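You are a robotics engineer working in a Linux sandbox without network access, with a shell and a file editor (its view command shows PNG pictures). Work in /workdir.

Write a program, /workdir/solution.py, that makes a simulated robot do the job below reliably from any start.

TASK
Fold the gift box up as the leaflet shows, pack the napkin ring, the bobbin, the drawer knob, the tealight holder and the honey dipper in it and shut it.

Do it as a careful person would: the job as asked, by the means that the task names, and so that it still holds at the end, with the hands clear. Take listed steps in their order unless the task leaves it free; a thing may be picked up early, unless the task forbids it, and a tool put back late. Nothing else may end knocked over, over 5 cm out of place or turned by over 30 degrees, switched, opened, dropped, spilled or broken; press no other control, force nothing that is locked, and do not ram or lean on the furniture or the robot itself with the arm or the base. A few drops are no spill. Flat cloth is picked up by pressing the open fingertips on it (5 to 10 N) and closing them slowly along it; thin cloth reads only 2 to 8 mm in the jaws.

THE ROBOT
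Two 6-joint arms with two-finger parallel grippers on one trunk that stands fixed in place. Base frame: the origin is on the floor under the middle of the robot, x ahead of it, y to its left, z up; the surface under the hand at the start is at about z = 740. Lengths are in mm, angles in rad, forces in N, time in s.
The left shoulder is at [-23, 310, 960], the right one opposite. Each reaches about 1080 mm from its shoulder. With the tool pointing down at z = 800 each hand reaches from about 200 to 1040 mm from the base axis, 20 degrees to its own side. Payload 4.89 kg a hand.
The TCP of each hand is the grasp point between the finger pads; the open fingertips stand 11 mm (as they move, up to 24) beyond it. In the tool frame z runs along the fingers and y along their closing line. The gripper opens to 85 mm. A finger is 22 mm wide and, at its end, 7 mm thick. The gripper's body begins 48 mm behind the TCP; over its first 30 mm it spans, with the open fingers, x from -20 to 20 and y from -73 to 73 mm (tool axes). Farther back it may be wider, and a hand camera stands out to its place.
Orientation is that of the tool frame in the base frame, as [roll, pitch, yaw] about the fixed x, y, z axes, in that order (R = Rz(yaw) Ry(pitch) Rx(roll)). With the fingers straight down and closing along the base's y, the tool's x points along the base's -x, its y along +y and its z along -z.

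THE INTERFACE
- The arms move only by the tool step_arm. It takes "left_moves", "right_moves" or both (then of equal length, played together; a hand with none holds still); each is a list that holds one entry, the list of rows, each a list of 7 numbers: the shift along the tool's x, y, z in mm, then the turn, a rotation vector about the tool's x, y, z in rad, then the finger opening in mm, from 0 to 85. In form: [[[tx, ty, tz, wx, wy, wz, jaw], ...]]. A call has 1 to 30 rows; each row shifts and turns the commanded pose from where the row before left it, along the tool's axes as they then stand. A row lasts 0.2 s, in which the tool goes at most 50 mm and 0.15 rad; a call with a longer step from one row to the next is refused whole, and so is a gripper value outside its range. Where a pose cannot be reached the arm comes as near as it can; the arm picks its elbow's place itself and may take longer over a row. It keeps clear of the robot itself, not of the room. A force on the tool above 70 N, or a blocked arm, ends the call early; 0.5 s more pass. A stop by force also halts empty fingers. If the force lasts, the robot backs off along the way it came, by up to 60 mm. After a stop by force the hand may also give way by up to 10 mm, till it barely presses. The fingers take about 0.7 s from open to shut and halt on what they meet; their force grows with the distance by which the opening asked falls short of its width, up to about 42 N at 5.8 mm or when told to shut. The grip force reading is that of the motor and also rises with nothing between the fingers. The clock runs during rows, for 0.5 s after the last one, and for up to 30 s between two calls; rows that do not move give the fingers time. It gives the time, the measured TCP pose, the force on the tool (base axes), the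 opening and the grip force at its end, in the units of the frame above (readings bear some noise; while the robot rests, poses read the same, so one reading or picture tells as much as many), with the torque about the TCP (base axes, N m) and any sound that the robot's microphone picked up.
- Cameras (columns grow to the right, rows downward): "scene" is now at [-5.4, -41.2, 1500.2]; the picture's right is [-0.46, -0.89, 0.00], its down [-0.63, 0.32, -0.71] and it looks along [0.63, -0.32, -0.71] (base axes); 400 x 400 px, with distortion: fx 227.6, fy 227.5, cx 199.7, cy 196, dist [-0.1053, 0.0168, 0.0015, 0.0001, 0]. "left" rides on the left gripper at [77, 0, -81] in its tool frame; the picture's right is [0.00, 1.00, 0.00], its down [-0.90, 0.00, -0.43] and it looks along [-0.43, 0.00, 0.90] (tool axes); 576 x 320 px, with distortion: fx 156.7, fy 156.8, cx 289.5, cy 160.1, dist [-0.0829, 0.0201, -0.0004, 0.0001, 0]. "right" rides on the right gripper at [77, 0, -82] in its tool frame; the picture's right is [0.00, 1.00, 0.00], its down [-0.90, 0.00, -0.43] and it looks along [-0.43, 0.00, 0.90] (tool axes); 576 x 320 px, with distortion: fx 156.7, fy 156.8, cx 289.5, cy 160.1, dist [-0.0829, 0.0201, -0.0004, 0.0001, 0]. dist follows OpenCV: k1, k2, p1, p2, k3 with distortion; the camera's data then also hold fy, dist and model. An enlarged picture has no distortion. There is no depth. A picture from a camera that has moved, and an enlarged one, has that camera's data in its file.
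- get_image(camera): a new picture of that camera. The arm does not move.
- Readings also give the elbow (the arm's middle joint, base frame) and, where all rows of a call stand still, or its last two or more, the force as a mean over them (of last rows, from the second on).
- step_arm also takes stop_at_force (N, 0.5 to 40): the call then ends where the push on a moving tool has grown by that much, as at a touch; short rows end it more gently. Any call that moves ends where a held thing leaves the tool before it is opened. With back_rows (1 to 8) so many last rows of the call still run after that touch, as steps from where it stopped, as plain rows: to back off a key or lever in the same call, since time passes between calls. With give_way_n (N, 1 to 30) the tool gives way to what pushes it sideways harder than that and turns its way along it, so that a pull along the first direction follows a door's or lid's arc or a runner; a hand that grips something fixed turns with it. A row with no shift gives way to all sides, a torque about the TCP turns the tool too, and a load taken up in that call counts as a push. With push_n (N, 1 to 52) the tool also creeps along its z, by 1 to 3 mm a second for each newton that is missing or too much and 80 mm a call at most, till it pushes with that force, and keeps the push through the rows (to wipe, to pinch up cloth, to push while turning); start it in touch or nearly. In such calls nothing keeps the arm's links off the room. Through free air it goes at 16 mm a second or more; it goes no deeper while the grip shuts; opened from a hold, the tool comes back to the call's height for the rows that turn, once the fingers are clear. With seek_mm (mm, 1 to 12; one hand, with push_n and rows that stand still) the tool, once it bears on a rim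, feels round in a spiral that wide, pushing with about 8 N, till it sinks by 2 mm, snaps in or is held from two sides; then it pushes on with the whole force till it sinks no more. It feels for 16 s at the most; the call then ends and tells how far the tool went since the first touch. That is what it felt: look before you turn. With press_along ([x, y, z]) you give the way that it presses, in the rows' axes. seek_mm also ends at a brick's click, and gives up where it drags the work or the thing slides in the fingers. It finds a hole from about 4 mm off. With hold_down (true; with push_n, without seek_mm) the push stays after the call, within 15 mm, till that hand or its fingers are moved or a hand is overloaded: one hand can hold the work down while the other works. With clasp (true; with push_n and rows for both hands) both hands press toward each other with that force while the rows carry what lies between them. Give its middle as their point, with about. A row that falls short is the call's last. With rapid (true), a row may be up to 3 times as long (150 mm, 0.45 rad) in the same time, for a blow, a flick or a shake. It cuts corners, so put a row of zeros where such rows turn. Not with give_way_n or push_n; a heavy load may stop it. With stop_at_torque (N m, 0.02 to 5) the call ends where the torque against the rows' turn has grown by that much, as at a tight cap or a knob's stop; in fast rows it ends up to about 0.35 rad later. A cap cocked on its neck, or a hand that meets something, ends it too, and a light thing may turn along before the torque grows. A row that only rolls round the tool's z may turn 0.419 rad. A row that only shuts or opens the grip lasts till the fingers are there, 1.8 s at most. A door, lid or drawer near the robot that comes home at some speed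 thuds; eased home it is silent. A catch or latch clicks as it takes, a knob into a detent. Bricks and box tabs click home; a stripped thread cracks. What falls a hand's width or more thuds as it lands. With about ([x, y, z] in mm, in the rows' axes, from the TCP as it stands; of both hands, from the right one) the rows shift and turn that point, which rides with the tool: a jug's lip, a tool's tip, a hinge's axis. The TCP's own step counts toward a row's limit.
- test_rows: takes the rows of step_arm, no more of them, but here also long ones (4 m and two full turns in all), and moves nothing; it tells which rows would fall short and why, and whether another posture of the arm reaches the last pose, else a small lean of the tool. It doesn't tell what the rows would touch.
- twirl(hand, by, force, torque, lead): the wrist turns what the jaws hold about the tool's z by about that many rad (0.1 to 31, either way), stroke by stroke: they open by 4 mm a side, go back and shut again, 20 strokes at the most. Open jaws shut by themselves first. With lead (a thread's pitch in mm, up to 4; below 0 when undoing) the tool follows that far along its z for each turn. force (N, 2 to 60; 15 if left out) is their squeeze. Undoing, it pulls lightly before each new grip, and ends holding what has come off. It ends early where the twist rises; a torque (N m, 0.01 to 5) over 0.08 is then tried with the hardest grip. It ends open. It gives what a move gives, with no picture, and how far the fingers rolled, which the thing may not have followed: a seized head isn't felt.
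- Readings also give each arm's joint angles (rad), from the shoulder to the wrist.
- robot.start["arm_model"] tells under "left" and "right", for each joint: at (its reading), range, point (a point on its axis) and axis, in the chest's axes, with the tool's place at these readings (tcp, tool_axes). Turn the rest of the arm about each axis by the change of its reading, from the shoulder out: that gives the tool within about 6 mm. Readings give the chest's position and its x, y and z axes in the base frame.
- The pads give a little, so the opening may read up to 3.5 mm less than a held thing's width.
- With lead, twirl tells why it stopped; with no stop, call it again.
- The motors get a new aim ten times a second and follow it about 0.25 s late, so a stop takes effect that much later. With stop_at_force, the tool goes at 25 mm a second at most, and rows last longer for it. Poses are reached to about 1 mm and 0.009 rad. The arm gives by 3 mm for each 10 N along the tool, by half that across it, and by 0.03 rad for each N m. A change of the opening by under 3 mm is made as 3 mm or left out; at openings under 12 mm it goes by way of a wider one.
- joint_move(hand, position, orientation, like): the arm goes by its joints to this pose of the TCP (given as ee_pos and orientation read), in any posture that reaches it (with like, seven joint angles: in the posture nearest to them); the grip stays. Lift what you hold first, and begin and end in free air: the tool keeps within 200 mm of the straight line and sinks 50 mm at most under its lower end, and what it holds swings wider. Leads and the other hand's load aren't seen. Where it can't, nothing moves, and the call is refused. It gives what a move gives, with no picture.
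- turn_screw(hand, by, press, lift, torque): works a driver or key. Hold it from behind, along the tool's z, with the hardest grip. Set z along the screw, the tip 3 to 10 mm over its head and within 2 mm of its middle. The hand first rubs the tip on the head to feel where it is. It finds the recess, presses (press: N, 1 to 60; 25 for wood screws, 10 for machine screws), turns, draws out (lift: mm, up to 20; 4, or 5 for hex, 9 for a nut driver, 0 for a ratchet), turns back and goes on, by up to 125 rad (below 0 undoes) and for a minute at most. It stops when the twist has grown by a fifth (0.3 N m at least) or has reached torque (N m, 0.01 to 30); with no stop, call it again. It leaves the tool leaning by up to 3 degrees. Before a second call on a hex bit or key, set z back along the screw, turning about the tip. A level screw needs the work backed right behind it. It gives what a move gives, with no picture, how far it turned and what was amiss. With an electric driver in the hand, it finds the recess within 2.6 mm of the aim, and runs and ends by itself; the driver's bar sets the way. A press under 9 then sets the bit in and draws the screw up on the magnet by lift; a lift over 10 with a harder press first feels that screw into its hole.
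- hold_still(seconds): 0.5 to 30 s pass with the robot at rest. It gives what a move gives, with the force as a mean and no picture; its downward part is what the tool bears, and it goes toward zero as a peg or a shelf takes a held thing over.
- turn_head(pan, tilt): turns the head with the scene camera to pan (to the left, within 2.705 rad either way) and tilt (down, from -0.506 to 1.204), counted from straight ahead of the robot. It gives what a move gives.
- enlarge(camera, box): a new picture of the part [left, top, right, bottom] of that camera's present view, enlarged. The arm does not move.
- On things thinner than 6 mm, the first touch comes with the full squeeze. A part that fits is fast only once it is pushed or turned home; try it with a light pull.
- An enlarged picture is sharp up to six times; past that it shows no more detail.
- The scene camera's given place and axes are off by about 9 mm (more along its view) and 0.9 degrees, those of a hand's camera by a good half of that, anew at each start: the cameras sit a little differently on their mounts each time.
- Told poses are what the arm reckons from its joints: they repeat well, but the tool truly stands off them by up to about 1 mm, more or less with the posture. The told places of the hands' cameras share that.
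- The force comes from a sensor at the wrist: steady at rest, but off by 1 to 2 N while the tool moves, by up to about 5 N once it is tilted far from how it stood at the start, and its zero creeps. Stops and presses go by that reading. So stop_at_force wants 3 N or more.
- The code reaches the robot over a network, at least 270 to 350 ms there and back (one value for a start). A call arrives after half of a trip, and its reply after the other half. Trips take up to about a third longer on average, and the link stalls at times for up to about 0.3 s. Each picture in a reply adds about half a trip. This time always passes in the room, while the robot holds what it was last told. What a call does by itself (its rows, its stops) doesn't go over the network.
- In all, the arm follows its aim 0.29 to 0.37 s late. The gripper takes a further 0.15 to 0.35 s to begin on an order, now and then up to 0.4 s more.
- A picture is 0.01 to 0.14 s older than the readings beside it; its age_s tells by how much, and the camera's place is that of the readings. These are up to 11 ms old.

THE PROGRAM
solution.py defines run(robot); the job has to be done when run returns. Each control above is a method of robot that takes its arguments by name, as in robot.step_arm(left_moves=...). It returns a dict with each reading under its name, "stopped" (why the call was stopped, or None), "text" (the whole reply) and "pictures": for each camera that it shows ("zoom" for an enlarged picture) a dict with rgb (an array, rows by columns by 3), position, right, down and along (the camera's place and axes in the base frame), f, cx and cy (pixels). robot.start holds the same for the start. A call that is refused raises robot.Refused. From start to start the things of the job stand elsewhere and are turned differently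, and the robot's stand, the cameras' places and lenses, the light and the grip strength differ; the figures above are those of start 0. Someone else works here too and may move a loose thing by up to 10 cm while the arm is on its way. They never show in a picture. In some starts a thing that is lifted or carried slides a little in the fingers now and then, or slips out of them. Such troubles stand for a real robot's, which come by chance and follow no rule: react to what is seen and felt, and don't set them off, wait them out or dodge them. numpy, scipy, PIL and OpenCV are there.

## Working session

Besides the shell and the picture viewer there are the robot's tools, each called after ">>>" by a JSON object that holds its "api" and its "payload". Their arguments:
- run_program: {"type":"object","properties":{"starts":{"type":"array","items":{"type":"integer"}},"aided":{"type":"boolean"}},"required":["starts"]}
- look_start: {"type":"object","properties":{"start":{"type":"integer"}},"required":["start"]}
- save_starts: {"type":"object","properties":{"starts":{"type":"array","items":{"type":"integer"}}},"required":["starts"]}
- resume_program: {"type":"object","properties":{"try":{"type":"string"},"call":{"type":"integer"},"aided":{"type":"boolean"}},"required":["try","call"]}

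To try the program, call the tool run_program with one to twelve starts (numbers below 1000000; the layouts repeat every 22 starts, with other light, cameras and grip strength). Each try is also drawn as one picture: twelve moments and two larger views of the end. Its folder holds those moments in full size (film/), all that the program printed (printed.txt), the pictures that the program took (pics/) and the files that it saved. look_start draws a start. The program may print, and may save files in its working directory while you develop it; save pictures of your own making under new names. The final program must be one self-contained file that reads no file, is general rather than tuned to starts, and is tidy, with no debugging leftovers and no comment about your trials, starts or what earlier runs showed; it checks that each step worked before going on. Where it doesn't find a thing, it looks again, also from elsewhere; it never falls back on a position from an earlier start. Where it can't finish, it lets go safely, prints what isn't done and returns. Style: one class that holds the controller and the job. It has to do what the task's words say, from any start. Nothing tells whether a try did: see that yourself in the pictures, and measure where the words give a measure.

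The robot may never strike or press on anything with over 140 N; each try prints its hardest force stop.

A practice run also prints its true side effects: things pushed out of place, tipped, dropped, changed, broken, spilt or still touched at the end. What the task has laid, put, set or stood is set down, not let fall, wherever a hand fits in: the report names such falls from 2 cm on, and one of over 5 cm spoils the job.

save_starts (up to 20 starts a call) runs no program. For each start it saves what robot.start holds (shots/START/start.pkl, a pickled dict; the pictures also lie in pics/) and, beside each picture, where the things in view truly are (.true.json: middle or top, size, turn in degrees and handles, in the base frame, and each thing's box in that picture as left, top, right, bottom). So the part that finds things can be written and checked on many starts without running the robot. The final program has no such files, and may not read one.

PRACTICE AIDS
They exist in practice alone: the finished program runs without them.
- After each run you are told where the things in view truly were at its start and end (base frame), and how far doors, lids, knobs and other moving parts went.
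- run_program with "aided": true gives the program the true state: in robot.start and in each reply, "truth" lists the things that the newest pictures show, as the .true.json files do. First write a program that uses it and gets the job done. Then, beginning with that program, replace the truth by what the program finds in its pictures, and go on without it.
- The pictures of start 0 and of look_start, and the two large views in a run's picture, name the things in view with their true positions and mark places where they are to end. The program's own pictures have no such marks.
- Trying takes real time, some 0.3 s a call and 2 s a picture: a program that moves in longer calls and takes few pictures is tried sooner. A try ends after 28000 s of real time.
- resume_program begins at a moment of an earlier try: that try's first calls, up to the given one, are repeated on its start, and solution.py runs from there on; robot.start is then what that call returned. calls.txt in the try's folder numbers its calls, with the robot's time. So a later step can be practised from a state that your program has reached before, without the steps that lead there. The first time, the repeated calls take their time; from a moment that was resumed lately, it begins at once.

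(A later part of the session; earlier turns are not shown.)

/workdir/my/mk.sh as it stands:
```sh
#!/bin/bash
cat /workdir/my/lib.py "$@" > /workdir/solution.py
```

```bash
cd /workdir/src; cat c_fold.py e_job.py
```

```text
    # ----- folding -----

    def prise(self, hand, crease, width, axes, push):
        """Lifts a flat panel by friction on its edge, so that it stays a little way up; returns its crease as felt."""
        point, out, _ = crease
        at = functools.partial(beside, crease, axes)
        self.stroke(hand, (40, at(width + 7, 12)), (8, at(width + 7, 3)))
        on_table = self.overhang(point + width * out) < -5 and self.stroke(hand, (1.5, at(width + 7, -7)), stop_at_force=3)
        floor = self.pose(hand)[0][2] - TIP - point[2] - 1.2 if on_table else -0.8
        self.S('floor %.1f' % floor)
        for _ in range(4):
            short = push / 3
            self.stroke(hand, (10, at(width + 6, floor)), (4, at(width - short, floor)))
            short += np.clip((push - self.force(hand) @ out) / 1.7, -5, 8)
            self.stroke(hand, (3, at(width - short, floor)))
            self.S('push')
            error = (self.pose(hand)[0] - crease[0]) @ out - 9 - width
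            crease, short = (crease[0] + error * out, out, UP), short + error
            at = functools.partial(beside, crease, axes)
            self.stroke(hand, (20, *[at((width - short) * cos(a), floor + (width - 0.7 * short) * sin(a))
                                     for a in (4, 10, 17, 25, 34, 45)]))
            self.S('t45')
            lifted = self.force(hand) @ out > 0.25 * push
            self.stroke(hand, (12, at(0.75 * width, 0.6 * width), at(width + 4, 0.3 * width), at(width + 4, 1)))
            self.S('rest')
            if lifted:
                return crease
        raise Trouble("a panel could not be lifted off the table")

    def overhang(self, point):
        """How far a place stands out over the table's front edge."""
        normal, offset = self.edge
        return offset - normal @ (self.origin + self.axes @ point)

    def fold_panel(self, name, top, dwell):
        """Raises a side, a wing or the flap and folds it over to the angle top, from where it springs back."""
        width, push, spots = (48.1, 23, BASE_SPOTS) if "side" in name else (40.3, 28, LID_SPOTS)
        radius, sweeps = width - 11, [{name: 90}, {name: 140}]
        creases = [crease_of(name, along=along) for along in (0, -35, 35)]
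        hanging = [crease for crease in creases if self.overhang(crease[0] + width * crease[1]) > 22]
        if hanging:
            def from_below(option):
                crease, axes = option
                start = touching(crease[0] + crease[1] * (width + 16) - 14 * UP, axes, UP - crease[1])
                return [hover(start), start, *pushing(crease, radius, (60, top - 15), axes)]
            options = [(crease, leaning(heading_of(crease[1]) + swing, 35, spin))
                       for crease, swing, spin in itertools.product(hanging, (0, 30, -30), (180, 0, 90, -90))]
            hand, (crease, axes) = self.set_up(from_below, options, spots, 45, sweeps)
            start = from_below((crease, axes))[1]
            legs = [(35, start), (10, shifted(start, -24 * crease[1])), (8, *pushing(crease, radius, range(0, 90, 11), axes))]
        else:
            def from_above(option):
                return [beside(*option, width + 7, 75), beside(*option, width + 7, 0), *pushing(option[0], radius, (90, top), option[1])]
            options = [(crease, tool_axes(-UP, x=way * crease[1])) for crease in creases for way in (1, -1)]
            hand, (crease, axes) = self.set_up(from_above, options, spots, 48, sweeps)
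            if self.folds[name] < 12:
                crease = self.prise(hand, crease, width, axes, push)
            at = functools.partial(beside, crease, axes)
            legs = [(30, at(width + 4, 1)), (6, *[at(width * cos(a) - 5, width * (sin(a) - 0.3)) for a in (19, 28, 37, 46, 55)]),
                    (8, at(0.3 * width, 0.85 * radius))]
        self.stroke(hand, *legs, (8, *pushing(crease, radius, [*range(90, top, 11), top], axes)))
        self.S('top')
        if dwell:
            self.call("hold_still", seconds=dwell)
        back = pushing(crease, radius, range(top - 20, 50, -20), axes)
        self.stroke(hand, (16, *back), (30, hover(back[-1], 90)))
        self.S('back')
        ears = {ear: -42 for ear in PANELS if PANELS[ear][0] == name}
        self.inspect({name: 0.53 * top, **ears}, 340 if "flap" in name else crease_of(name)[0][1])

    def fold_ear(self, name, top):
        """Leans the side out so that its ear swings clear of the card below, creases the ear and sets the side square."""
        point, out, _ = crease_of(name)
        corner, inward = np.sign(point) * [96.5, 98, 0], -np.sign(point) * X
        first = int(min(self.folds[name], 0)) - 20

        def swung(option, angle):
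            normal = cos(angle) * inward - sin(angle) * out
            lean, high = np.interp(angle, [0, 100, 150], [12, 20, 0]), np.interp(angle, [0, 120], [8, 18])
            slant = turn(Y, -option[1] * np.interp(angle, [100, 150], [1, 0.5]))
            axes = slant @ tool_axes(sin(lean) * normal - cos(lean) * UP, x=option[0] * inward)
            return pushing((corner + high * UP, out, inward), 42, [angle], axes)[0]

        def poses(option):
            axes = turn(Y, -option[1] / 2) @ tool_axes(-UP, x=option[0] * inward)
            inside = touching(corner - 70 * out + 22 * inward + 30 * UP + option[1] / 8 * X, axes, -inward)
            return [hover(inside), inside, *[swung(option, a) for a in (first, 45, 90, 130, top)]]
        spots = [(x, -np.sign(point[1]) * y) for x in (-40, 0, 40) for y in (0, 35, 70)]
        options = list(itertools.product((1, -1), (0, 12, 22)))    # which way round, and the slant toward the robot
        hand, way = self.set_up(poses, options, spots, 35, [{name: 90}, {name: 140}], lambda option: option[1] / 2.5)
        inside, outside = poses(way)[1:3]
        self.stroke(hand, (30, inside), (7, shifted(inside, -26 * inward)), (20, inside), (45, hover(inside), hover(outside)),
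                    (12, outside), (14, *[swung(way, a) for a in (*range(first + 15, top, 18), top)]))
        self.S('top')
        back = [swung(way, a) for a in np.linspace(top - 20, 0.55 * top - 25, 4)]
        away = touching(corner - 28 * out - 20 * inward + 34 * UP, inside[1], inward)
        self.stroke(hand, (20, *back), (45, hover(back[-1]), hover(away)), (35, away), (7, shifted(away, 20.5 * inward)),
                    (20, away), (45, hover(away)))
        self.S('off')
        self.inspect({name: 0.55 * top, PANELS[name][0]: 90}, 0)

    def fold_front_wall(self):
        """Stands the front wall up, rolls its inner wall down over the ears and clicks its tabs home."""
        crease, flat = crease_of("front wall"), self.folds["wall top"] < 25

        def poses(option):
            axes = tool_axes(-UP, x=option[0] * Y)
            raising = [beside(crease, axes, *place) for place in ((108, 75), (108, 0), (0, 85), (-40, 35), (50, 115))]
            rolling = [astride(crease, option[1], *place, 40, 85) for place in ((52, 80), (48, 30), (34, 23))]
            turning = between(raising[-1], rolling[:1], 100)[2::3]
            return (raising + turning) * flat + rolling + [rolled(crease, option[1], 70), nipping(crease, option[1], 11, 18, -19)]
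        hand, (first, way) = self.set_up(poses, list(itertools.product((1, -1), repeat=2)), REAR_SPOTS, 42)
        if flat:
            crease = self.raise_front_wall(hand, crease, tool_axes(-UP, x=first * Y))
        locked = self.roll_inner_wall(hand, crease, way)
        self.folds.update({"wall top": 90, "inner wall": 90} if locked else {"wall top": 56, "inner wall": 50})
        self.folds.update({"right front ear": 90, "left front ear": 90})
        self.inspect({"front wall": 90 if locked else 51}, 0)

    def raise_front_wall(self, hand, crease, axes):
        """Lifts the front wall by the inner wall's edge, stands it up and bends its top over; returns its crease as felt."""
        point, out, _ = crease
        if self.folds["front wall"] < 20:
            point = self.prise(hand, (point + 50 * out, out, UP), 51, axes, 21)[0] - 50 * out
        at = functools.partial(beside, (point, out), axes)
        by_edge = [at(95 * cos(a), 95 * sin(a) - np.interp(a, [5, 30, 60], [9, 10, 14])) for a in (5, 8, 11, *range(15, 56, 5))]
        by_face = [at(radius * cos(a), radius * sin(a)) for a, radius in ((58, 85), (68, 86), (78, 87), (88, 88), (98, 88))]
        self.stroke(hand, (8, *by_edge), (10, *by_face, at(-3, 68))); self.S('up')
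        over = [at(-radius * sin(a), 47.8 + radius * cos(a)) for a, radius in ((20, 21), (40, 21), (58, 23), (68, 30), (75, 37), (85, 41))]
        self.stroke(hand, (4, *over)); self.S('over')
        for back in (3.5, 6, 9, 1):    # the ears must lie flat against the wall, or the inner wall lands on them
            self.stroke(hand, (2, at(back - 41, 51.4))); self.S('back')
            down = [at(back - 22 - radius * sin(a), 47.8 + radius * cos(a)) for a, radius in ((95, 20), (110, 21), (125, 22), (140, 23))]
            self.stroke(hand, (3, *down), stop_at_force=26)
            if self.pose(hand)[0][2] < 45 + TIP:
                break
            self.S('stopped')
        self.S('down')
        self.call("hold_still", seconds=4)
        self.stroke(hand, (14, at(-40, 50), at(-20, 70), at(10, 90), at(50, 115))); self.S('off')
        self.folds.update({"front wall": 52, "wall top": 57, "inner wall": 28})
        return point - out, out, UP

    def roll_inner_wall(self, hand, crease, way):
        """Takes the front wall between the fingers and rolls the inner wall down; returns whether its tabs clicked home."""
        at, nip = functools.partial(astride, crease, way), functools.partial(nipping, crease, way)
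        clicks = self.clicks
        self.stroke(hand, (25, at(52, 80, 40, 85), at(48, 30, 40, 85)),
                    (8, *[at(*place, 40, 85) for place in ((34, 23), (24, 26), (12, 33), (1, 38))]),
                    (4, at(1, 42, 40, 72), at(1, 42, 40, 60), at(1, 40, 40, 55)))
        self.S('on')
        self.stroke(hand, (4, *[rolled(crease, way, a) for a in range(70, 151, 8)]))
        self.S('rolled')
        self.call("hold_still", seconds=2)
        nips = [nip(inside, 18, -15) for inside in (22, 18, 14, 11)]
        self.stroke(hand, (4, *nips, *[(*nips[-1][:2], 0)] * 3)); self.S('nipped')
        for lean in (-4, -19) * 4:    # the tabs scrape over the base, and rocking walks them to their slots
            if self.clicks - clicks < 2:
                self.stroke(hand, (1.5, *[(*nip(7.5, 22.5 + 0.15 * lean, lean)[:2], 0)] * 2)); self.S('rock %d' % lean)
        wide = (*nip(8, 20, 0)[:2], 30)
        if self.clicks == clicks:
            self.stroke(hand, (5, *[rolled(crease, way, a) for a in range(150, 69, -16)], at(1, 42, 40, 85)),
                        (12, at(24, 26, 40, 85), at(48, 30, 40, 85), at(52, 80, 40, 85)))
            return False
        top = touching(crease[0] + [0, 4.2, 48.5], wide[1])
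        self.stroke(hand, (4, *[(*self.aimed(hand)[:2], 30)] * 3, wide)); self.S('open')
        self.stroke(hand, (25, hover(wide, 66), *[hover(top, 66)] * 4), (8, shifted(top, 4 * UP)), (2, shifted(top, -11 * UP)))
        self.S('pressed')
        self.stroke(hand, (15, hover(top, 90)))
        self.S('off')
        return True

    def raise_lid(self):
        """Takes the lid by a wing and stands it up, which creases the back wall, and eases it back to where it rests."""
        def pinch(option, angle, jaw, back=0):
            name, way, slant = option
            side, bend = np.sign(PANELS[name][1][0]), 12 * min(1, angle / 25)
            rotation, shift = panel_frames({**self.folds, "back wall": angle - bend, "lid": bend})[name]
            axes = rotation @ tool_axes(-side * cos(slant) * X - sin(slant) * Y, y=way * UP)
            return rotation @ [side * 124, min(300, 370 - 1.5 * slant), CARD / 2] + shift - back * axes[:, 2], axes, jaw

        def poses(option):
            return [pinch(option, 0, 30, 70), *[pinch(option, a, 30) for a in (0, 35, 70, 102)]]
        options = list(itertools.product(("right lid wing", "left lid wing"), (1, -1), (45, 30, 15, 60)))
        hand, option = self.set_up(poses, options, FRONT_SPOTS, 25, [{"back wall": 50}, {"back wall": 90, "lid": 12}], lambda option: abs(option[2] - 40) / 6)
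        at = functools.partial(pinch, option)
        self.stroke(hand, (30, at(0, 30), at(0, 0), at(0, 0))); self.S('pinched')
        self.stroke(hand, (30, *[at(a, 0) for a in (4, 10, *range(18, 91, 8), 96, 102)])); self.S('up')
        self.call("hold_still", seconds=3)
        self.stroke(hand, (30, *[at(a, 0) for a in range(94, 45, -8)], at(46, 30), at(46, 30), at(46, 30, 70))); self.S('off')
        self.inspect({"back wall": 34}, 0)

    def shut_lid(self):
        """One hand brings the lid over and backs the box; the other tucks the flap in and presses the lid home."""
        def behind(option, angle, radius):
            spin, swing = option
            tilt, steep = np.interp(angle, [60, 130], [45, 30]), max(angle, 45)
            across = upward(180 - tilt)
            axes = turn(across, swing) @ leaning(90, tilt, spin)
            point = crease_of("back wall")[0] + 47.9 * upward(min(angle, 90)) + 193 * upward(angle) + 1.5 * upward(angle - 90)
            thick = 7 * np.clip(0.5 + 3 * across @ upward(steep + 90), 0, 1)
            return point - (193 - radius) * upward(steep) - (40 + thick) * across - tip_length(80) * axes[:, 2], axes, 80

        def upward(angle):
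            return cos(angle) * Y + sin(angle) * UP

        def tucking(axes, lid, angle, further=0):
            return shifted(pushing(crease_of("lid flap", {"back wall": 90, "lid": lid}), 100 - lid, [angle], axes)[0], further * Y)

        def backing(axes):
            return touching(np.array([0, -104, 40]), axes, Y)

        def pressing(axes, y, z):
            return touching(np.array([0, y, z]), axes)
        self.let_go()
        backs = list(itertools.product((90, -90), (0, 20, -20, 35, -35)))
        fronts = [turn(Y, swing) @ leaning(270, 30, spin) for spin, swing in itertools.product((0, 180), (0, 20, -20, 35, -35))]
        back_ways = [[shifted(behind(option, 24, 165), 60 * Y + 90 * UP), shifted(behind(option, 24, 165), 60 * Y),
                      *[behind(option, *step) for step in ((24, 165), (60, 165), (105, 165), (108, 65), (164, 69))]] for option in backs]
        front_ways = [[hover(backing(axes), 90), backing(axes), tucking(axes, 70, 50), pressing(axes, -75, 50)] for axes in fronts]
        scores = []
        for hand in HANDS:
            for a, b in itertools.product(self.workable(hand, back_ways), self.workable(OTHER[hand], front_ways)):
                room = min(a[2], b[2], gaps(a[1][:, None], RADII, b[1][None], RADII).min())
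                swing = abs(backs[a[0]][1]) + 100 * abs(fronts[b[0]][0, 2])
                scores += [(min(room, 24) - 0.2 * swing - a[3] - b[3], hand, a[0], b[0])] * int(room > 0)
        if not scores:
            raise Trouble("the two hands find no room to shut the lid")
        _, hand, back, front = max(scores)
        self.S('shut %s' % ((hand, backs[back], front, max(scores)[0]),))
        self.travel({hand: back_ways[back][0], OTHER[hand]: front_ways[front][0]})
        self.check_place()
        other, axes, at = OTHER[hand], fronts[front], functools.partial(behind, backs[back])
        self.stroke(other, (30, backing(axes)))
        self.stroke(hand, (25, *back_ways[back][1:3], *[at(a, 165) for a in range(33, 106, 9)]),
                    (14, *[at(*step) for step in ((108, 65), (117, 65), (126, 65), (135, 66), (145, 67), (155, 68), (161, 69))]))
        self.folds.update({"back wall": 84, "lid": 60})
        before = shifted(tucking(axes, 70, 50), 5 * UP - 40 * Y)
        self.stroke(other, (20, shifted(backing(axes), -35 * Y), before))
        for further in (7, 10, 13):    # the box and both hands give a little as the flap is pushed in
            self.stroke(hand, (6, at(161, 69)))
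            self.S('over')
            self.stroke(other, (20, tucking(axes, 70, 50)), (6, *[tucking(axes, 70, a, further * (a - 50) / 56) for a in (65, 80, 92, 100, 106)]))
            self.S('tucked')
            lids = (72, 74, 76, 78, 79, 80, 80)
            self.play({hand: [at(93 + lid, 69) for lid in lids], other: [tucking(axes, lid, 106, further) for lid in lids]})
            self.S('in')
            self.stroke(other, (8, shifted(self.aimed(other), -28 * Y)), (25, pressing(axes, -130, 105), pressing(axes, -72, 105)))
            self.S('left')
            self.stroke(other, (5, pressing(axes, -72, 49)), stop_at_force=18)
            self.S('home')
            if contact(self.pose(other))[2] < 56:
                break
            self.stroke(other, (20, pressing(axes, -72, 135), before))
        else:
            raise Trouble("the flap does not go in behind the front wall")
        self.play({h: between(self.aimed(h), [shifted(self.aimed(h), 60 * UP)], 12) for h in HANDS})
        self.S('up')
        self.folds.update({"back wall": 88, "lid flap": 86})
        self.inspect({"lid": 92}, 0)

    # ----- the job -----

    def find_all(self):
        self.survey()
        return True

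    def fold(self, name):
        """Makes one of the folds, unless it is made; returns whether the panel stands as it should."""
        top, dwell, least = FOLDS[name]
        if self.folds[name] < least:
            if self.settled is None or self.shift_from(self.settled) > 25:
                self.place_blank()
            self.clear_way()
            if name == "front wall":
                self.fold_front_wall()
            elif name == "back wall":
                self.raise_lid()
            elif "ear" in name:
                self.fold_ear(name, top)
            else:
                self.fold_panel(name, top, dwell)
        return self.folds[name] >= least

    def shut(self):
        """Shuts the box once all the things are seen in it; returns whether it is shut."""
        if self.folds["lid"] < 30:
            view = self.peer()
            for name in THINGS:
                if name not in self.things or self.refind(name, [view]) == np.inf:
                    self.find_things([name])
            if not all([self.pack(name) for name in THINGS]):
                return False
        if self.folds["back wall"] + self.folds["lid"] < 174:
            self.clear_way()
            self.shut_lid()
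        return self.folds["back wall"] + self.folds["lid"] >= 174

    def release(self):
        """Sets down what a hand holds, opens the fingers that are on the card and lifts both hands off the box."""
        for hand in HANDS:
            self.resync(hand)
            if self.is_holding(hand):
                self.stroke(hand, (5, shifted(self.aimed(hand), (20 - self.pose(hand)[0][2]) * UP)), stop_at_force=4)
            if self.reading[hand + "_opening"] > 1.5:
                self.play({hand: [(*self.aimed(hand)[:2], min(85, self.reading[hand + "_opening"] + 45))] * 5})
        self.let_go()

    def achieve(self, step, panel=None):
        """Repeats a step until it has worked; after trouble it lets go and looks at the box and the panel afresh."""
        trouble = None
        for tries in range(7):
            try:
                if trouble:
                    self.release()
                if trouble and self.edge:
                    before = self.corners()
                    self.inspect({panel: self.folds[panel]} if panel else {}, crease_of(panel)[0][1] if panel else 0)
                    self.trusting = isinstance(trouble, Astray) and self.shift_from(before) < 4
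                    if tries in (2, 4) and not self.trusting:
                        self.place_blank()
                trouble, self.whim = None, 2.5 * tries
                if step():
                    return True
                self.S('NOT YET')
            except (Trouble, self.robot.Refused) as error:
                trouble = error
                print(f"Trying again: {error}.")
        return False

    def steps(self):
        """What has to be done, in its order: a description, the step, and the panel that it moves."""
        steps = [("find the blank and the things", self.find_all, None)]
        steps += [(f"fold the {name}", functools.partial(self.fold, name), name) for name in FOLDS]
        steps += [(f"pack the {name}", functools.partial(self.pack, name), None) for name in THINGS]
        return steps + [("shut the lid", self.shut, "lid")]

    def run(self):
        steps = self.steps()
        while steps and self.achieve(*steps[0][1:]):
            steps.pop(0)
        try:
            self.release()
            self.travel({hand: self.resting(hand) for hand in HANDS})
        except (Trouble, self.robot.Refused) as error:
            print(f"The hands stay where they are: {error}.")
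        print("Not done: " + "; ".join(step[0] for step in steps) if steps else "The box is folded, packed and shut.")
```

```bash
cd /workdir/src; cat d_move.py dev.py x27.py mk.sh
```

```text
    # ----- moving the things and the blank -----

    def thing(self, name):
        """A thing's centre and heading in the box's frame."""
        centre, heading = self.things[name]
        return (centre - self.origin) @ self.axes, heading - heading_of(self.axes[:, 0])

    def grips(self, name, floor):
        """Tool axes for taking a thing, with how far the TCP then is from its centre and what the lean costs."""
        length, width = THINGS[name][:2]
        grips = []
        lengthwise, slides = level(self.thing(name)[1]), (0, 30, -30) if length > width else (0,)
        for heading, tilt, way in itertools.product(range(0, 360, 20), (0, 15, 25, 35, 45, 58), (1, -1)):
            axes = leaning(heading, tilt, 90 - 90 * way)
            if length > width:
                axes = tool_axes(axes[:, 2], x=way * lengthwise)
            if abs(axes[2, 1]) < 0.45 and (tilt or (heading == 0 if length > width else way > 0)):
                tip = floor + 2.5 + 11 * abs(axes[2, 0]) + (width / 2 + 12) * abs(axes[2, 1])
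                aim = floor + (10 if length > width else 15)
                offset = (aim - 13) * UP + axes[:, 2] * ((tip - aim) / axes[2, 2] - TIP)
                cost = tilt / 6 + 15 * abs(axes[2, 1]) + 10 * (tilt > 45 or abs(axes[2, 1]) > 0.35)
                grips += [(axes, offset + slide * lengthwise, cost + abs(slide) / 3) for slide in slides]
        return grips

    def plan_carry(self, name, places):
        """A hand with the poses in which it takes a thing and sets it down at one of the places (centre, headings, cost)."""
        centre, heading = self.thing(name)
        width, obstacles = THINGS[name][1], self.obstacles(without=name)
        floor = CARD * (sample(distance_from(footprint(self.folds, self.origin, self.axes)), cell_of(self.things[name][0][None, None]))[0, 0] < 30)
        grips = self.grips(name, floor)
        takes = [(centre + offset, axes, min(85, width + 24)) for axes, offset, _ in grips]
        choices = [(min(room, 12) - grips[k][2] - 0.5 * effort, hand, k)
                   for hand in HANDS for k, _, room, effort in self.workable(hand, [[hover(pose, 85), pose] for pose in takes], obstacles)]
        for _, hand, k in sorted(choices, reverse=True):
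            axes, offset, _ = grips[k]
            options = [(place, turn(UP, angle - heading), cost) for place, angles, cost in places for angle in angles]
            sets = [(place - floor * UP + rotation @ offset, rotation @ axes, width + 7) for place, rotation, _ in options]
            start = self.joints(hand, [takes[k]])[0]
            found = [(min(room, 10) - options[j][2] - 0.7 * np.abs(self.joints(hand, [sets[j]])[0] - start).max(), j)
                     for j, _, room, _ in self.workable(hand, [[hover(pose, 85), pose] for pose in sets], obstacles)]
            if found:
                j = max(found)[1]
                return hand, takes[k], sets[j], heading_of(options[j][1] @ level(heading)), options[j][0]
        raise Trouble(f"no hand can take the {name} to its place")

    def take_up(self, name, places):
        """Finds a thing from close by and lifts it; returns the plan for carrying it to one of the places."""
        for _ in range(5):
            hand, take, *plan = self.plan_carry(name, places())
            boxed = self.is_inside(name)
            self.travel({hand: hover(take, 85), OTHER[hand]: self.resting(OTHER[hand])})
            moved = 0 if boxed else self.refind(name, [self.look(hand)])
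            self.S('refind %s %.1f %s' % (name, moved, self.note))
            if moved == np.inf:
                self.find_things([name])
            if moved > 4:
                continue
            shut = (*take[:2], 0)
            self.stroke(hand, (25, hover(take, 60 if boxed else 40)))
            if not self.stroke(hand, (5, take), stop_at_force=6):
                self.stroke(hand, (5, shut, shut), (8, shifted(shut, 16 * UP)), (25, hover(shut, 85)))
                self.S('lifted')
                if self.is_holding(hand):
                    return hand, take, *plan
            self.let_go()
            self.find_things([name])
        raise Trouble(f"the {name} could not be taken up")

    def is_holding(self, hand):
        return self.aim[hand][2] == 0 and self.reading[hand + "_opening"] > 5

    def set_down(self, hand, pose):
        """Lowers what a hand holds until it stands, and lets go of it."""
        if not self.stroke(hand, (5, shifted((*pose[:2], 0), 14 * UP)), stop_at_force=7):
            self.stroke(hand, (3, shifted((*pose[:2], 0), -4 * UP)), stop_at_force=3)
        self.S('down')
        here = (*self.pose(hand)[:2], min(85, self.reading[hand + "_opening"] + 12))
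        self.stroke(hand, (5, here, here, here), (10, shifted(here, 30 * UP)), (30, hover(here, 85)), (30, (*hover(here, 85)[:2], 85)))

    def carry(self, name, places):
        """Takes a thing to one of the places, and sees where it has come to lie."""
        self.let_go()
        hand, take, put, heading, place = self.take_up(name, places)
        del self.things[name]
        try:
            self.travel({hand: hover((*put[:2], 0), 85)})
        except Trouble:
            put = shifted(self.pose(hand), (take[0] - self.pose(hand)[0]) * UP)
            place = put[0] * [1, 1, 0] + 13 * UP
        held = self.is_holding(hand)
        if held:
            self.set_down(hand, put)
        self.things[name] = self.origin + self.axes @ place, heading + heading_of(self.axes[:, 0])
        if not held or self.refind(name, [self.peer() if self.is_inside(name) else self.look(hand)]) == np.inf:
            self.find_things([name])
        self.S('set %s %s' % (name, self.thing(name)[0] - place))

    def peer(self):
        """A close view down into the box, which also gives the box's place afresh."""
        view = self.view_of(np.zeros(3), 235, wide=Y)
        if view is None or not self.fit_box([view]):
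            self.inspect()
        return view or self.look("scene")

    def is_inside(self, name):
        return self.folds["front wall"] > 80 and np.abs(self.thing(name)[0][:2]).max() < 97

    def gap_to_others(self, name, centre, heading):
        """How far a thing at this place in the box's frame would stay from the other things."""
        ends, radius = capsule_of(name, centre, heading)
        others = [capsule_of(other, *self.thing(other)) for other in self.things if other != name]
        return gaps(ends[None], np.array([radius]), np.array([c[0] for c in others]), np.array([c[1] for c in others]))

    def least_of(self, field, name, centre, heading):
        """The least value of a map of distances under a thing at this place in the box's frame."""
        ends, radius = capsule_of(name, centre, heading)
        return sample(field, cell_of(np.linspace(*ends, 3) @ self.axes.T + self.origin)[None]).min() - radius

    def free_places(self, name, apart, near):
        """Places for a thing on the bare table, well apart from the box and the other things, the nearest to near first."""
        found, inland = [], distance_from(~self.top)
        for dx, dy in sorted(itertools.product(range(-400, 401, 25), repeat=2), key=np.linalg.norm):
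            place = np.array([near[0] + dx, near[1] + dy, 13])
            angles = [a for a in self.thing(name)[1] + np.arange(0, 360, 45) if self.least_of(apart, name, place, a) > 52
                      and self.least_of(inland, name, place, a) > 25 and self.gap_to_others(name, place, a) > 30]
            reach = min(np.linalg.norm(self.origin + self.axes @ place - shoulder(hand)) for hand in HANDS)
            if angles and reach < 1040:
                found.append((place, angles, np.hypot(dx, dy) / 40 + max(0, reach - 880) / 20))
            if len(found) == 30:
                break
        return found

    def clear_way(self, moves=()):
        """Takes the things away from where the box will lie after these moves, and from its way there."""
        now = footprint(self.folds, self.origin, self.axes)
        shapes = [footprint(self.folds, *place) for move in moves for place in move[2][1:]] or [now]
        apart = np.minimum(distance_from(shapes[-1]), distance_from(np.max(shapes, 0)) + 20)
        for kind, amount, ((origin, axes), *_) in moves:
            if kind == "swing":
                finger = origin + axes @ (self.swing_point(amount[0]) + 23 * X)
                apart = np.minimum(apart, np.linalg.norm(GRID - finger[:2], axis=-1).astype(np.float32))
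        for _ in range(10):
            gap, name = min([(self.least_of(apart, name, *self.thing(name)), name) for name in self.things if not self.is_inside(name)], default=(99, ""))
            if gap > 36:
                return
            self.carry(name, lambda: self.free_places(name, np.minimum(apart, distance_from(now) + 20), self.thing(name)[0]))
        raise Trouble("the things could not be moved out of the way")

    def workplace(self):
        """The place for the box's base: where both hands reach it, with its left panels over the table's edge."""
        normal, offset = self.edge
        return (offset + 88) * normal - (135 + 140 * normal[1]) * np.cross(UP, normal) + self.origin[2] * UP

    def swing_point(self, pivot):
        """The point of the blank's right edge that, when pushed, turns it about the pivot."""
        name = "right side" if pivot > 0 else "right lid wing"
        flat, raised = SWINGS[pivot]
        return np.array([*(flat if self.folds[name] < 8 else raised), 0])

    def misplacement(self, origin, axes):
        """For the blank at this place: how far it has to go inward, along the table's edge and round; 0 where it is near enough."""
        normal, goal = self.edge[0], self.workplace()
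        skew = wrapped(heading_of(normal) - heading_of(axes[:, 0]))
        skew *= abs(skew) > 2.4 and self.folds["back wall"] < 10
        inward = (goal - origin - (286 * (skew < 0) - 100 * (skew > 0)) * axes[:, 1]) @ normal
        slide = (goal - origin) @ np.cross(UP, normal)
        return inward * (abs(inward) > (20 if skew else 7)), (slide - 12 * np.sign(slide)) * (abs(slide) > 27), skew

    def moves_from(self, origin, axes):
        """The drags and swings that the blank has room for at this place.

        Each is its kind, a shift or a turn about a pivot, and the blank's places on the way.
        """
        normal, offset = self.edge
        inward, slide, skew = self.misplacement(origin, axes)
        shifts = {(inward, slide), (inward, 0), (0, slide), (inward / 2, 0), (-35, 0), (0, 60), (0, -60)} - {(0, 0)}
        shifts = [a * normal + b * np.cross(UP, normal) for a, b in shifts]
        moves = [("drag", shift, [(origin + k * shift, axes) for k in (0, 0.3, 0.6, 1)]) for shift in shifts]
        for angle, pivot in itertools.product(np.clip(skew, -24, 24) * np.array([1, 0.5]), SWINGS):
            finger = origin + axes @ (self.swing_point(pivot) + 23 * X)
            if pivot * skew < 0 and sample(self.clutter, cell_of(finger)[None, None]) > 38:
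                turned = [turn(UP, k * angle) @ axes for k in (0, 0.3, 0.6, 1)]
                moves.append(("swing", (pivot, angle), [(origin + pivot * (axes - new)[:, 1], new) for new in turned]))

        def allowed(places):
            overlap = [(footprint(self.folds, *place) * (self.clutter < 12)).sum() for place in places]
            return max(overlap) <= overlap[0] + 15 and (places[-1][0] + 75 * places[-1][1][:, 1]) @ normal - offset > 58
        return [move for move in moves if allowed(move[2])]

    def blank_moves(self):
        """A short series of moves that brings the blank square to the workplace, or as near as can be."""
        def end_of(moves):
            return moves[-1][2][-1] if moves else (self.origin, self.axes)

        def to_go(moves):
            inward, slide, skew = self.misplacement(*end_of(moves))
            return np.sqrt(np.hypot(inward, slide) / 60) + np.sqrt(abs(skew) / 10)
        waiting, tried = [[]], []
        while waiting and len(tried) < 40 and (not tried or to_go(tried[-1])):
            waiting.sort(key=lambda moves: 0.7 * len(moves) + to_go(moves))
            tried.append(waiting.pop(0))
            waiting += [tried[-1] + [move] for move in self.moves_from(*end_of(tried[-1]))]
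        return min(tried, key=lambda moves: 0.1 * len(moves) + to_go(moves))

    def work_alone(self, ways, costs):
        """Takes a hand to the start of one of the ways; returns the hand and that way."""
        hand, index = self.choose(ways, costs)
        self.travel({hand: ways[index][0], OTHER[hand]: self.resting(OTHER[hand])})
        self.check_place()
        return hand, ways[index]

    def drag_blank(self, shift):
        """Presses a finger on the base and drags the blank; the finger slides on by about a quarter."""
        shift = shift @ self.axes * min(1, 260 / np.linalg.norm(shift))
        options = list(itertools.product((0, -60, 60), (0, -50, 50), range(0, 360, 30), (0, 20, 35), (0, 180)))
        starts = [touching(np.array([x, y, 8]) - 0.12 * unit(shift) * min(np.linalg.norm(shift), 100), leaning(*angles)) for x, y, *angles in options]
        ways = [[hover(start, 80), start, shifted(start, 1.24 * shift), hover(shifted(start, 1.24 * shift), 80)] for start in starts]
        hand, way = self.work_alone(ways, [tilt / 6 + np.hypot(x, y) / 10 for x, y, _, tilt, _ in options])
        self.lower(hand, way[1])
        self.press(hand, 12)
        along = [float(v) for v in -UP @ self.aim[hand][1]]
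        self.stroke(hand, (10, shifted(self.aimed(hand), way[2][0] - way[1][0])), push_n=12, press_along=along)
        self.resync(hand)
        self.stroke(hand, (25, hover(self.aimed(hand), 80)))
        self.origin = self.origin + self.axes @ shift

    def swing_blank(self, pivot, angle):
        """Pushes one end of the blank sideways by its edge, so that it turns about a point near the other end."""
        edge, centre = self.swing_point(pivot), pivot * Y

        def at(axes, turned, gap, height):
            rotation = turn(UP, turned)
            place, axes, _ = touching(centre + rotation @ (edge + gap * X - centre), rotation @ axes, -rotation[:, 0])
            return hover((place - 20 * UP, axes, 0), height)
        turns = [turn(X, lean) @ tool_axes(-UP, x=way * X) for lean in (0, 20, -20) for way in (1, -1)]
        ways = [[at(axes, 0, 12, 80), at(axes, 0, 12, 4), at(axes, angle, 0, 4), at(axes, angle, 10, 80)] for axes in turns]
        hand, way = self.work_alone(ways, [20 * abs(axes[1, 2]) for axes in turns])
        axes = way[0][1]
        self.lower(hand, way[1])
        self.stroke(hand, (1.5, at(axes, 0, 12, -6)), stop_at_force=3)
        floor = self.pose(hand)[0][2] - at(axes, 0, 12, 0)[0][2] + 0.4
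        self.stroke(hand, (8, at(axes, 0, 10, floor), *[at(axes, a, 0, floor) for a in np.linspace(0, angle, 6)], at(axes, angle, 8, 6)), (30, way[3]))
        self.origin, self.axes = self.origin + self.axes @ (centre - turn(UP, angle) @ centre), turn(UP, angle) @ self.axes

    def place_blank(self):
        """Clears the things out of the way and brings the blank to where both hands can work on it."""
        for _ in range(10):
            moves = self.blank_moves()
            self.S('moves %s' % [m[:2] for m in moves])
            self.clear_way(moves)
            if not moves:
                break
            kind, amount, _ = moves[0]
            self.drag_blank(amount) if kind == "drag" else self.swing_blank(*amount)
            self.inspect()
        self.settled = self.corners()

    def is_packed(self, name, centre, heading, margin=0):
        ends, radius = capsule_of(name, centre, heading)
        return (np.abs(ends[:, :2] - [0, 4]) + radius + margin < [85, 84]).all()

    def pack(self, name):
        """Sets a thing down in the box, clear of the others and of where the wings and the flap will come down."""
        def places():
            found = []
            for dx, dy in sorted(itertools.product(range(-120, 121, 12), repeat=2), key=np.linalg.norm):
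                place = np.array([SLOTS[name][0] + dx, SLOTS[name][1] + dy, CARD + 13])
                angles = [a for a in range(0, 360, 30) if self.is_packed(name, place, a, 8) and self.gap_to_others(name, place, a) > 5]
                if angles:
                    found.append((place, angles, np.hypot(dx, dy) / 3))
            return found[:40]
        if name not in self.things:
            self.find_things([name])
        if not self.is_packed(name, *self.thing(name)):
            try:
                self.plan_carry(name, places())
            except Trouble:
                apart = distance_from(footprint(self.folds, self.origin, self.axes))
                self.carry(name, lambda: self.free_places(name, apart, (0, -190)))
            self.carry(name, places)
        return self.is_packed(name, *self.thing(name))
import builtins, pickle, time, traceback, os
np.set_printoptions(precision=1,suppress=True,linewidth=220,legacy='1.25')
_LOG=open('log.txt','w')
def log(*a): builtins.print(*a,file=_LOG,flush=True)
SHORT={n:''.join(w[0] for w in n.split()).upper() if ' ' in n else n for n in PANELS}
SHORT.update({'lid flap':'flap','right lid wing':'RW','left lid wing':'LW'})
PIV={'left side':(-96.5,0),'right side':(96.5,0),'back wall':(0,101.7),'front wall':(0,-101.7),'lid':(0,149.6),'lid flap':(0,342.6),'left lid wing':(-92,246.5),'right lid wing':(92,246.5),'wall top':(0,-149.5),'inner wall':(0,-156.2)}
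STATE=('origin','axes','folds','aim','holder','mounts','edge','top','clutter','things','clicks','true','settled')
CHEAT=False; TAB=True
class Dev(GiftBoxJob):
    ncall=0; note=0; nview=0
    def __init__(s,robot):
        s.truth={}; s.true={}; s.tp=None; s.shown={}; super().__init__(robot); s.take(robot.start)
    def take(s,r):
        T={t['name']:t for t in r.get('truth') or []}; s.truth.update(T)
        for t in T.values():
            if 'now' in t: s.true[t['name'][9:]]=t['now']
        if 'gift box' in T:
            g=T['gift box']; F=panel_frames(s.true); P=[(0,0)]; Q=[g['centre'][:2]]
            for n,p in PIV.items():
                if 'gift box '+n in T: R,t=F[n]; P.append((R@[*p,1.5]+t)[:2]); Q.append(T['gift box '+n]['pivot'][:2])
            P=np.array(P,float);Q=np.array(Q,float); a=g['yaw']
            if len(P)>=4:
                p=P-P.mean(0);q=Q-Q.mean(0); a=np.degrees(np.arctan2((p[:,0]*q[:,1]-p[:,1]*q[:,0]).sum(),(p*q).sum()))
            B=turn(UP,a); s.tp=np.r_[Q.mean(0)-B[:2,:2]@P.mean(0),740],a,g['tilt']
    def call(s,control,**a):
        r=super().call(control,**a); s.take(r); s.ncall+=1
        ex=[l[:300] for l in r['text'].split('\n') if l and not l.startswith(('left_','right_','chest','head','time_s','left joints','right joints'))]
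        ex=[l for l in ex if 'the force on the tool changed' not in l or 'heard' in l]
        ex=[l for l in ex if not l.startswith('stops so far')]
        if ex and control in('step_arm','hold_still'): log('   !',r.get('time_s'),*ex)
        return r
    def look(s,camera):
        v=super().look(camera); v['id']=s.ncall
        pickle.dump({'view':{**v,'rgb':v['rgb'].round().astype('u1'),'clear':np.packbits(v['clear'])},'true':dict(s.true),'tp':s.tp,'truth':dict(s.truth),**{k:getattr(s,k) for k in ('origin','axes','folds','mounts','things')}},open('v%03d.pkl'%s.ncall,'wb'))
        return v
    def off(s):
        return 'd%s %.1f'%(((s.tp[0]-s.origin)@s.axes)[:2],wrapped(s.tp[1]-heading_of(s.axes[:,0])))+(' tilt%d'%s.tp[2] if s.tp[2] else '') if s.tp else ''
    def S(s,tag):
        o=['%-8s'%tag,'#%d'%s.ncall,s.reading['time_s']]
        for h in HANDS:
            if h==s.holder: o+=['hold%.0f'%s.force(h)[2]]
            elif s.pose(h)[0][2]<260: o+=[h[0].upper(),s.pose(h)[0],'F',s.force(h).round().astype(int),'j%.0f'%s.reading[h+'_opening']]
        o+=[s.off(),' '.join('%s=%.0f'%(SHORT[k],v) for k,v in s.true.items() if abs(v-s.shown.get(k,0))>1.5)]
        if s.true.get('wall top',0)+s.true.get('inner wall',0)>130 and TAB:
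            R,t=panel_frames(s.true)['inner wall']
            if not s.true.get('right lid wing',0)>20: o+=['tab',(R@[0,-204.9,1.5]+t)[1:]+[101.7,0]]
        s.shown.update({k:v for k,v in s.true.items() if abs(v-s.shown.get(k,0))>1.5})
        log(*o)
    def fit_box(s,views,loose=(),calibrate=False):
        ok=super().fit_box(views,loose,calibrate)
        log('   fit',[v['id'] for v in views],'ok' if ok else 'FAILED',*s.note[:2],s.off(),*['%s %.0f(%.0f)+-%.1f'%(SHORT[n],s.folds[n],s.true.get(n,-999),d) for n,d in zip(loose,s.note[2])],'|',*['%s %.0f(%.0f)'%(SHORT[n],s.folds[n],v) for n,v in s.true.items() if abs(v-s.folds[n])>4 and n not in loose])
        return ok
    def plan(s,*a,**k):
        t=time.process_time(); r=super().plan(*a,**k)
        d='keep'
        if r[2]:
            z=r[2][1][:,2]; d='spot %s az %.0f tilt %.0f'%(contact(r[2])[:2],heading_of(-z)%360,np.degrees(np.arccos(-z[2])))
        log('plan',r[0],r[1],d,'room %.0f'%s.note,'cpu %.1f'%(time.process_time()-t)); return r
    def find_things(s,names,views=()):
        super().find_things(names,views); log('   found',*[(n[:6],(s.things[n][0]-s.truth[n]['centre'])[:2]) for n in names if n in s.truth])
    def inspect(s,guesses=(),y=80):
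        super().inspect(guesses,y)
        bad={n:v for n,v in s.true.items() if abs(v-s.folds[n])>10 and n in guesses}
        if bad: log('   WRONG',{n:(round(s.folds[n]),v) for n,v in bad.items()})
    def mark(s,label):
        log('== %s  #%d t=%.0f cpu=%.0f'%(label,s.ncall,s.reading['time_s'],time.process_time()))
        pickle.dump({k:getattr(s,k) for k in STATE}|{'top':None if s.top is None else np.packbits(s.top),'clutter':None if s.top is None else s.clutter.clip(-300,300).astype('i2')},open('s%03d.pkl'%s.ncall,'wb'))
    def restore(s,blob):
        import base64,zlib
        s.__dict__.update(pickle.loads(zlib.decompress(base64.b64decode(blob)))); s.shown=dict(s.true)
        if s.top is not None: s.top=np.unpackbits(s.top)[:s.clutter.size].reshape(s.clutter.shape)>0; s.clutter=s.clutter.astype('f4')
def print(*a): log('PRINT',*a); builtins.print(*a)
def run(robot):
    extra='left_ee_pos' not in robot.start
    if extra: robot.start=robot.hold_still(seconds=0.5)
    s=Dev(robot)
    if FROM: _,n,blob=min(BLOBS,key=lambda b:abs(b[0]-robot.start['time_s'])); s.restore(blob); s.ncall=n+extra
    if FROM and s.settled is None: s.settled=s.corners()
    def marked(label,f):
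        def g(): s.mark(label); return f()
        return g
    all_=[(d.replace('fold the ','').replace('pack the ','').replace(' the lid','').replace('find the blank and the things','survey'),f,p) for d,f,p in s.steps()]
    L=[a[0] for a in all_]; alias={'front':'front wall'}
    part=[(l,marked(l,f),p) for l,f,p in all_[L.index(alias.get(FROM,FROM)) if FROM else 0:L.index(alias.get(UNTIL,UNTIL))+1 if UNTIL else None]]
    s.steps=lambda: list(part)
    try:
        s.run(); s.mark('end'); s.call('get_image',camera='scene'); s.shown={}; s.S('final')
    except BaseException: log(traceback.format_exc())
#!/bin/bash
cd /workdir/src; cat a_head.py a_see.py b_motion.py $(ls c_*.py d_*.py e_*.py 2>/dev/null) dev.py "$@" > /workdir/solution.py; python3 -m py_compile /workdir/solution.py
```

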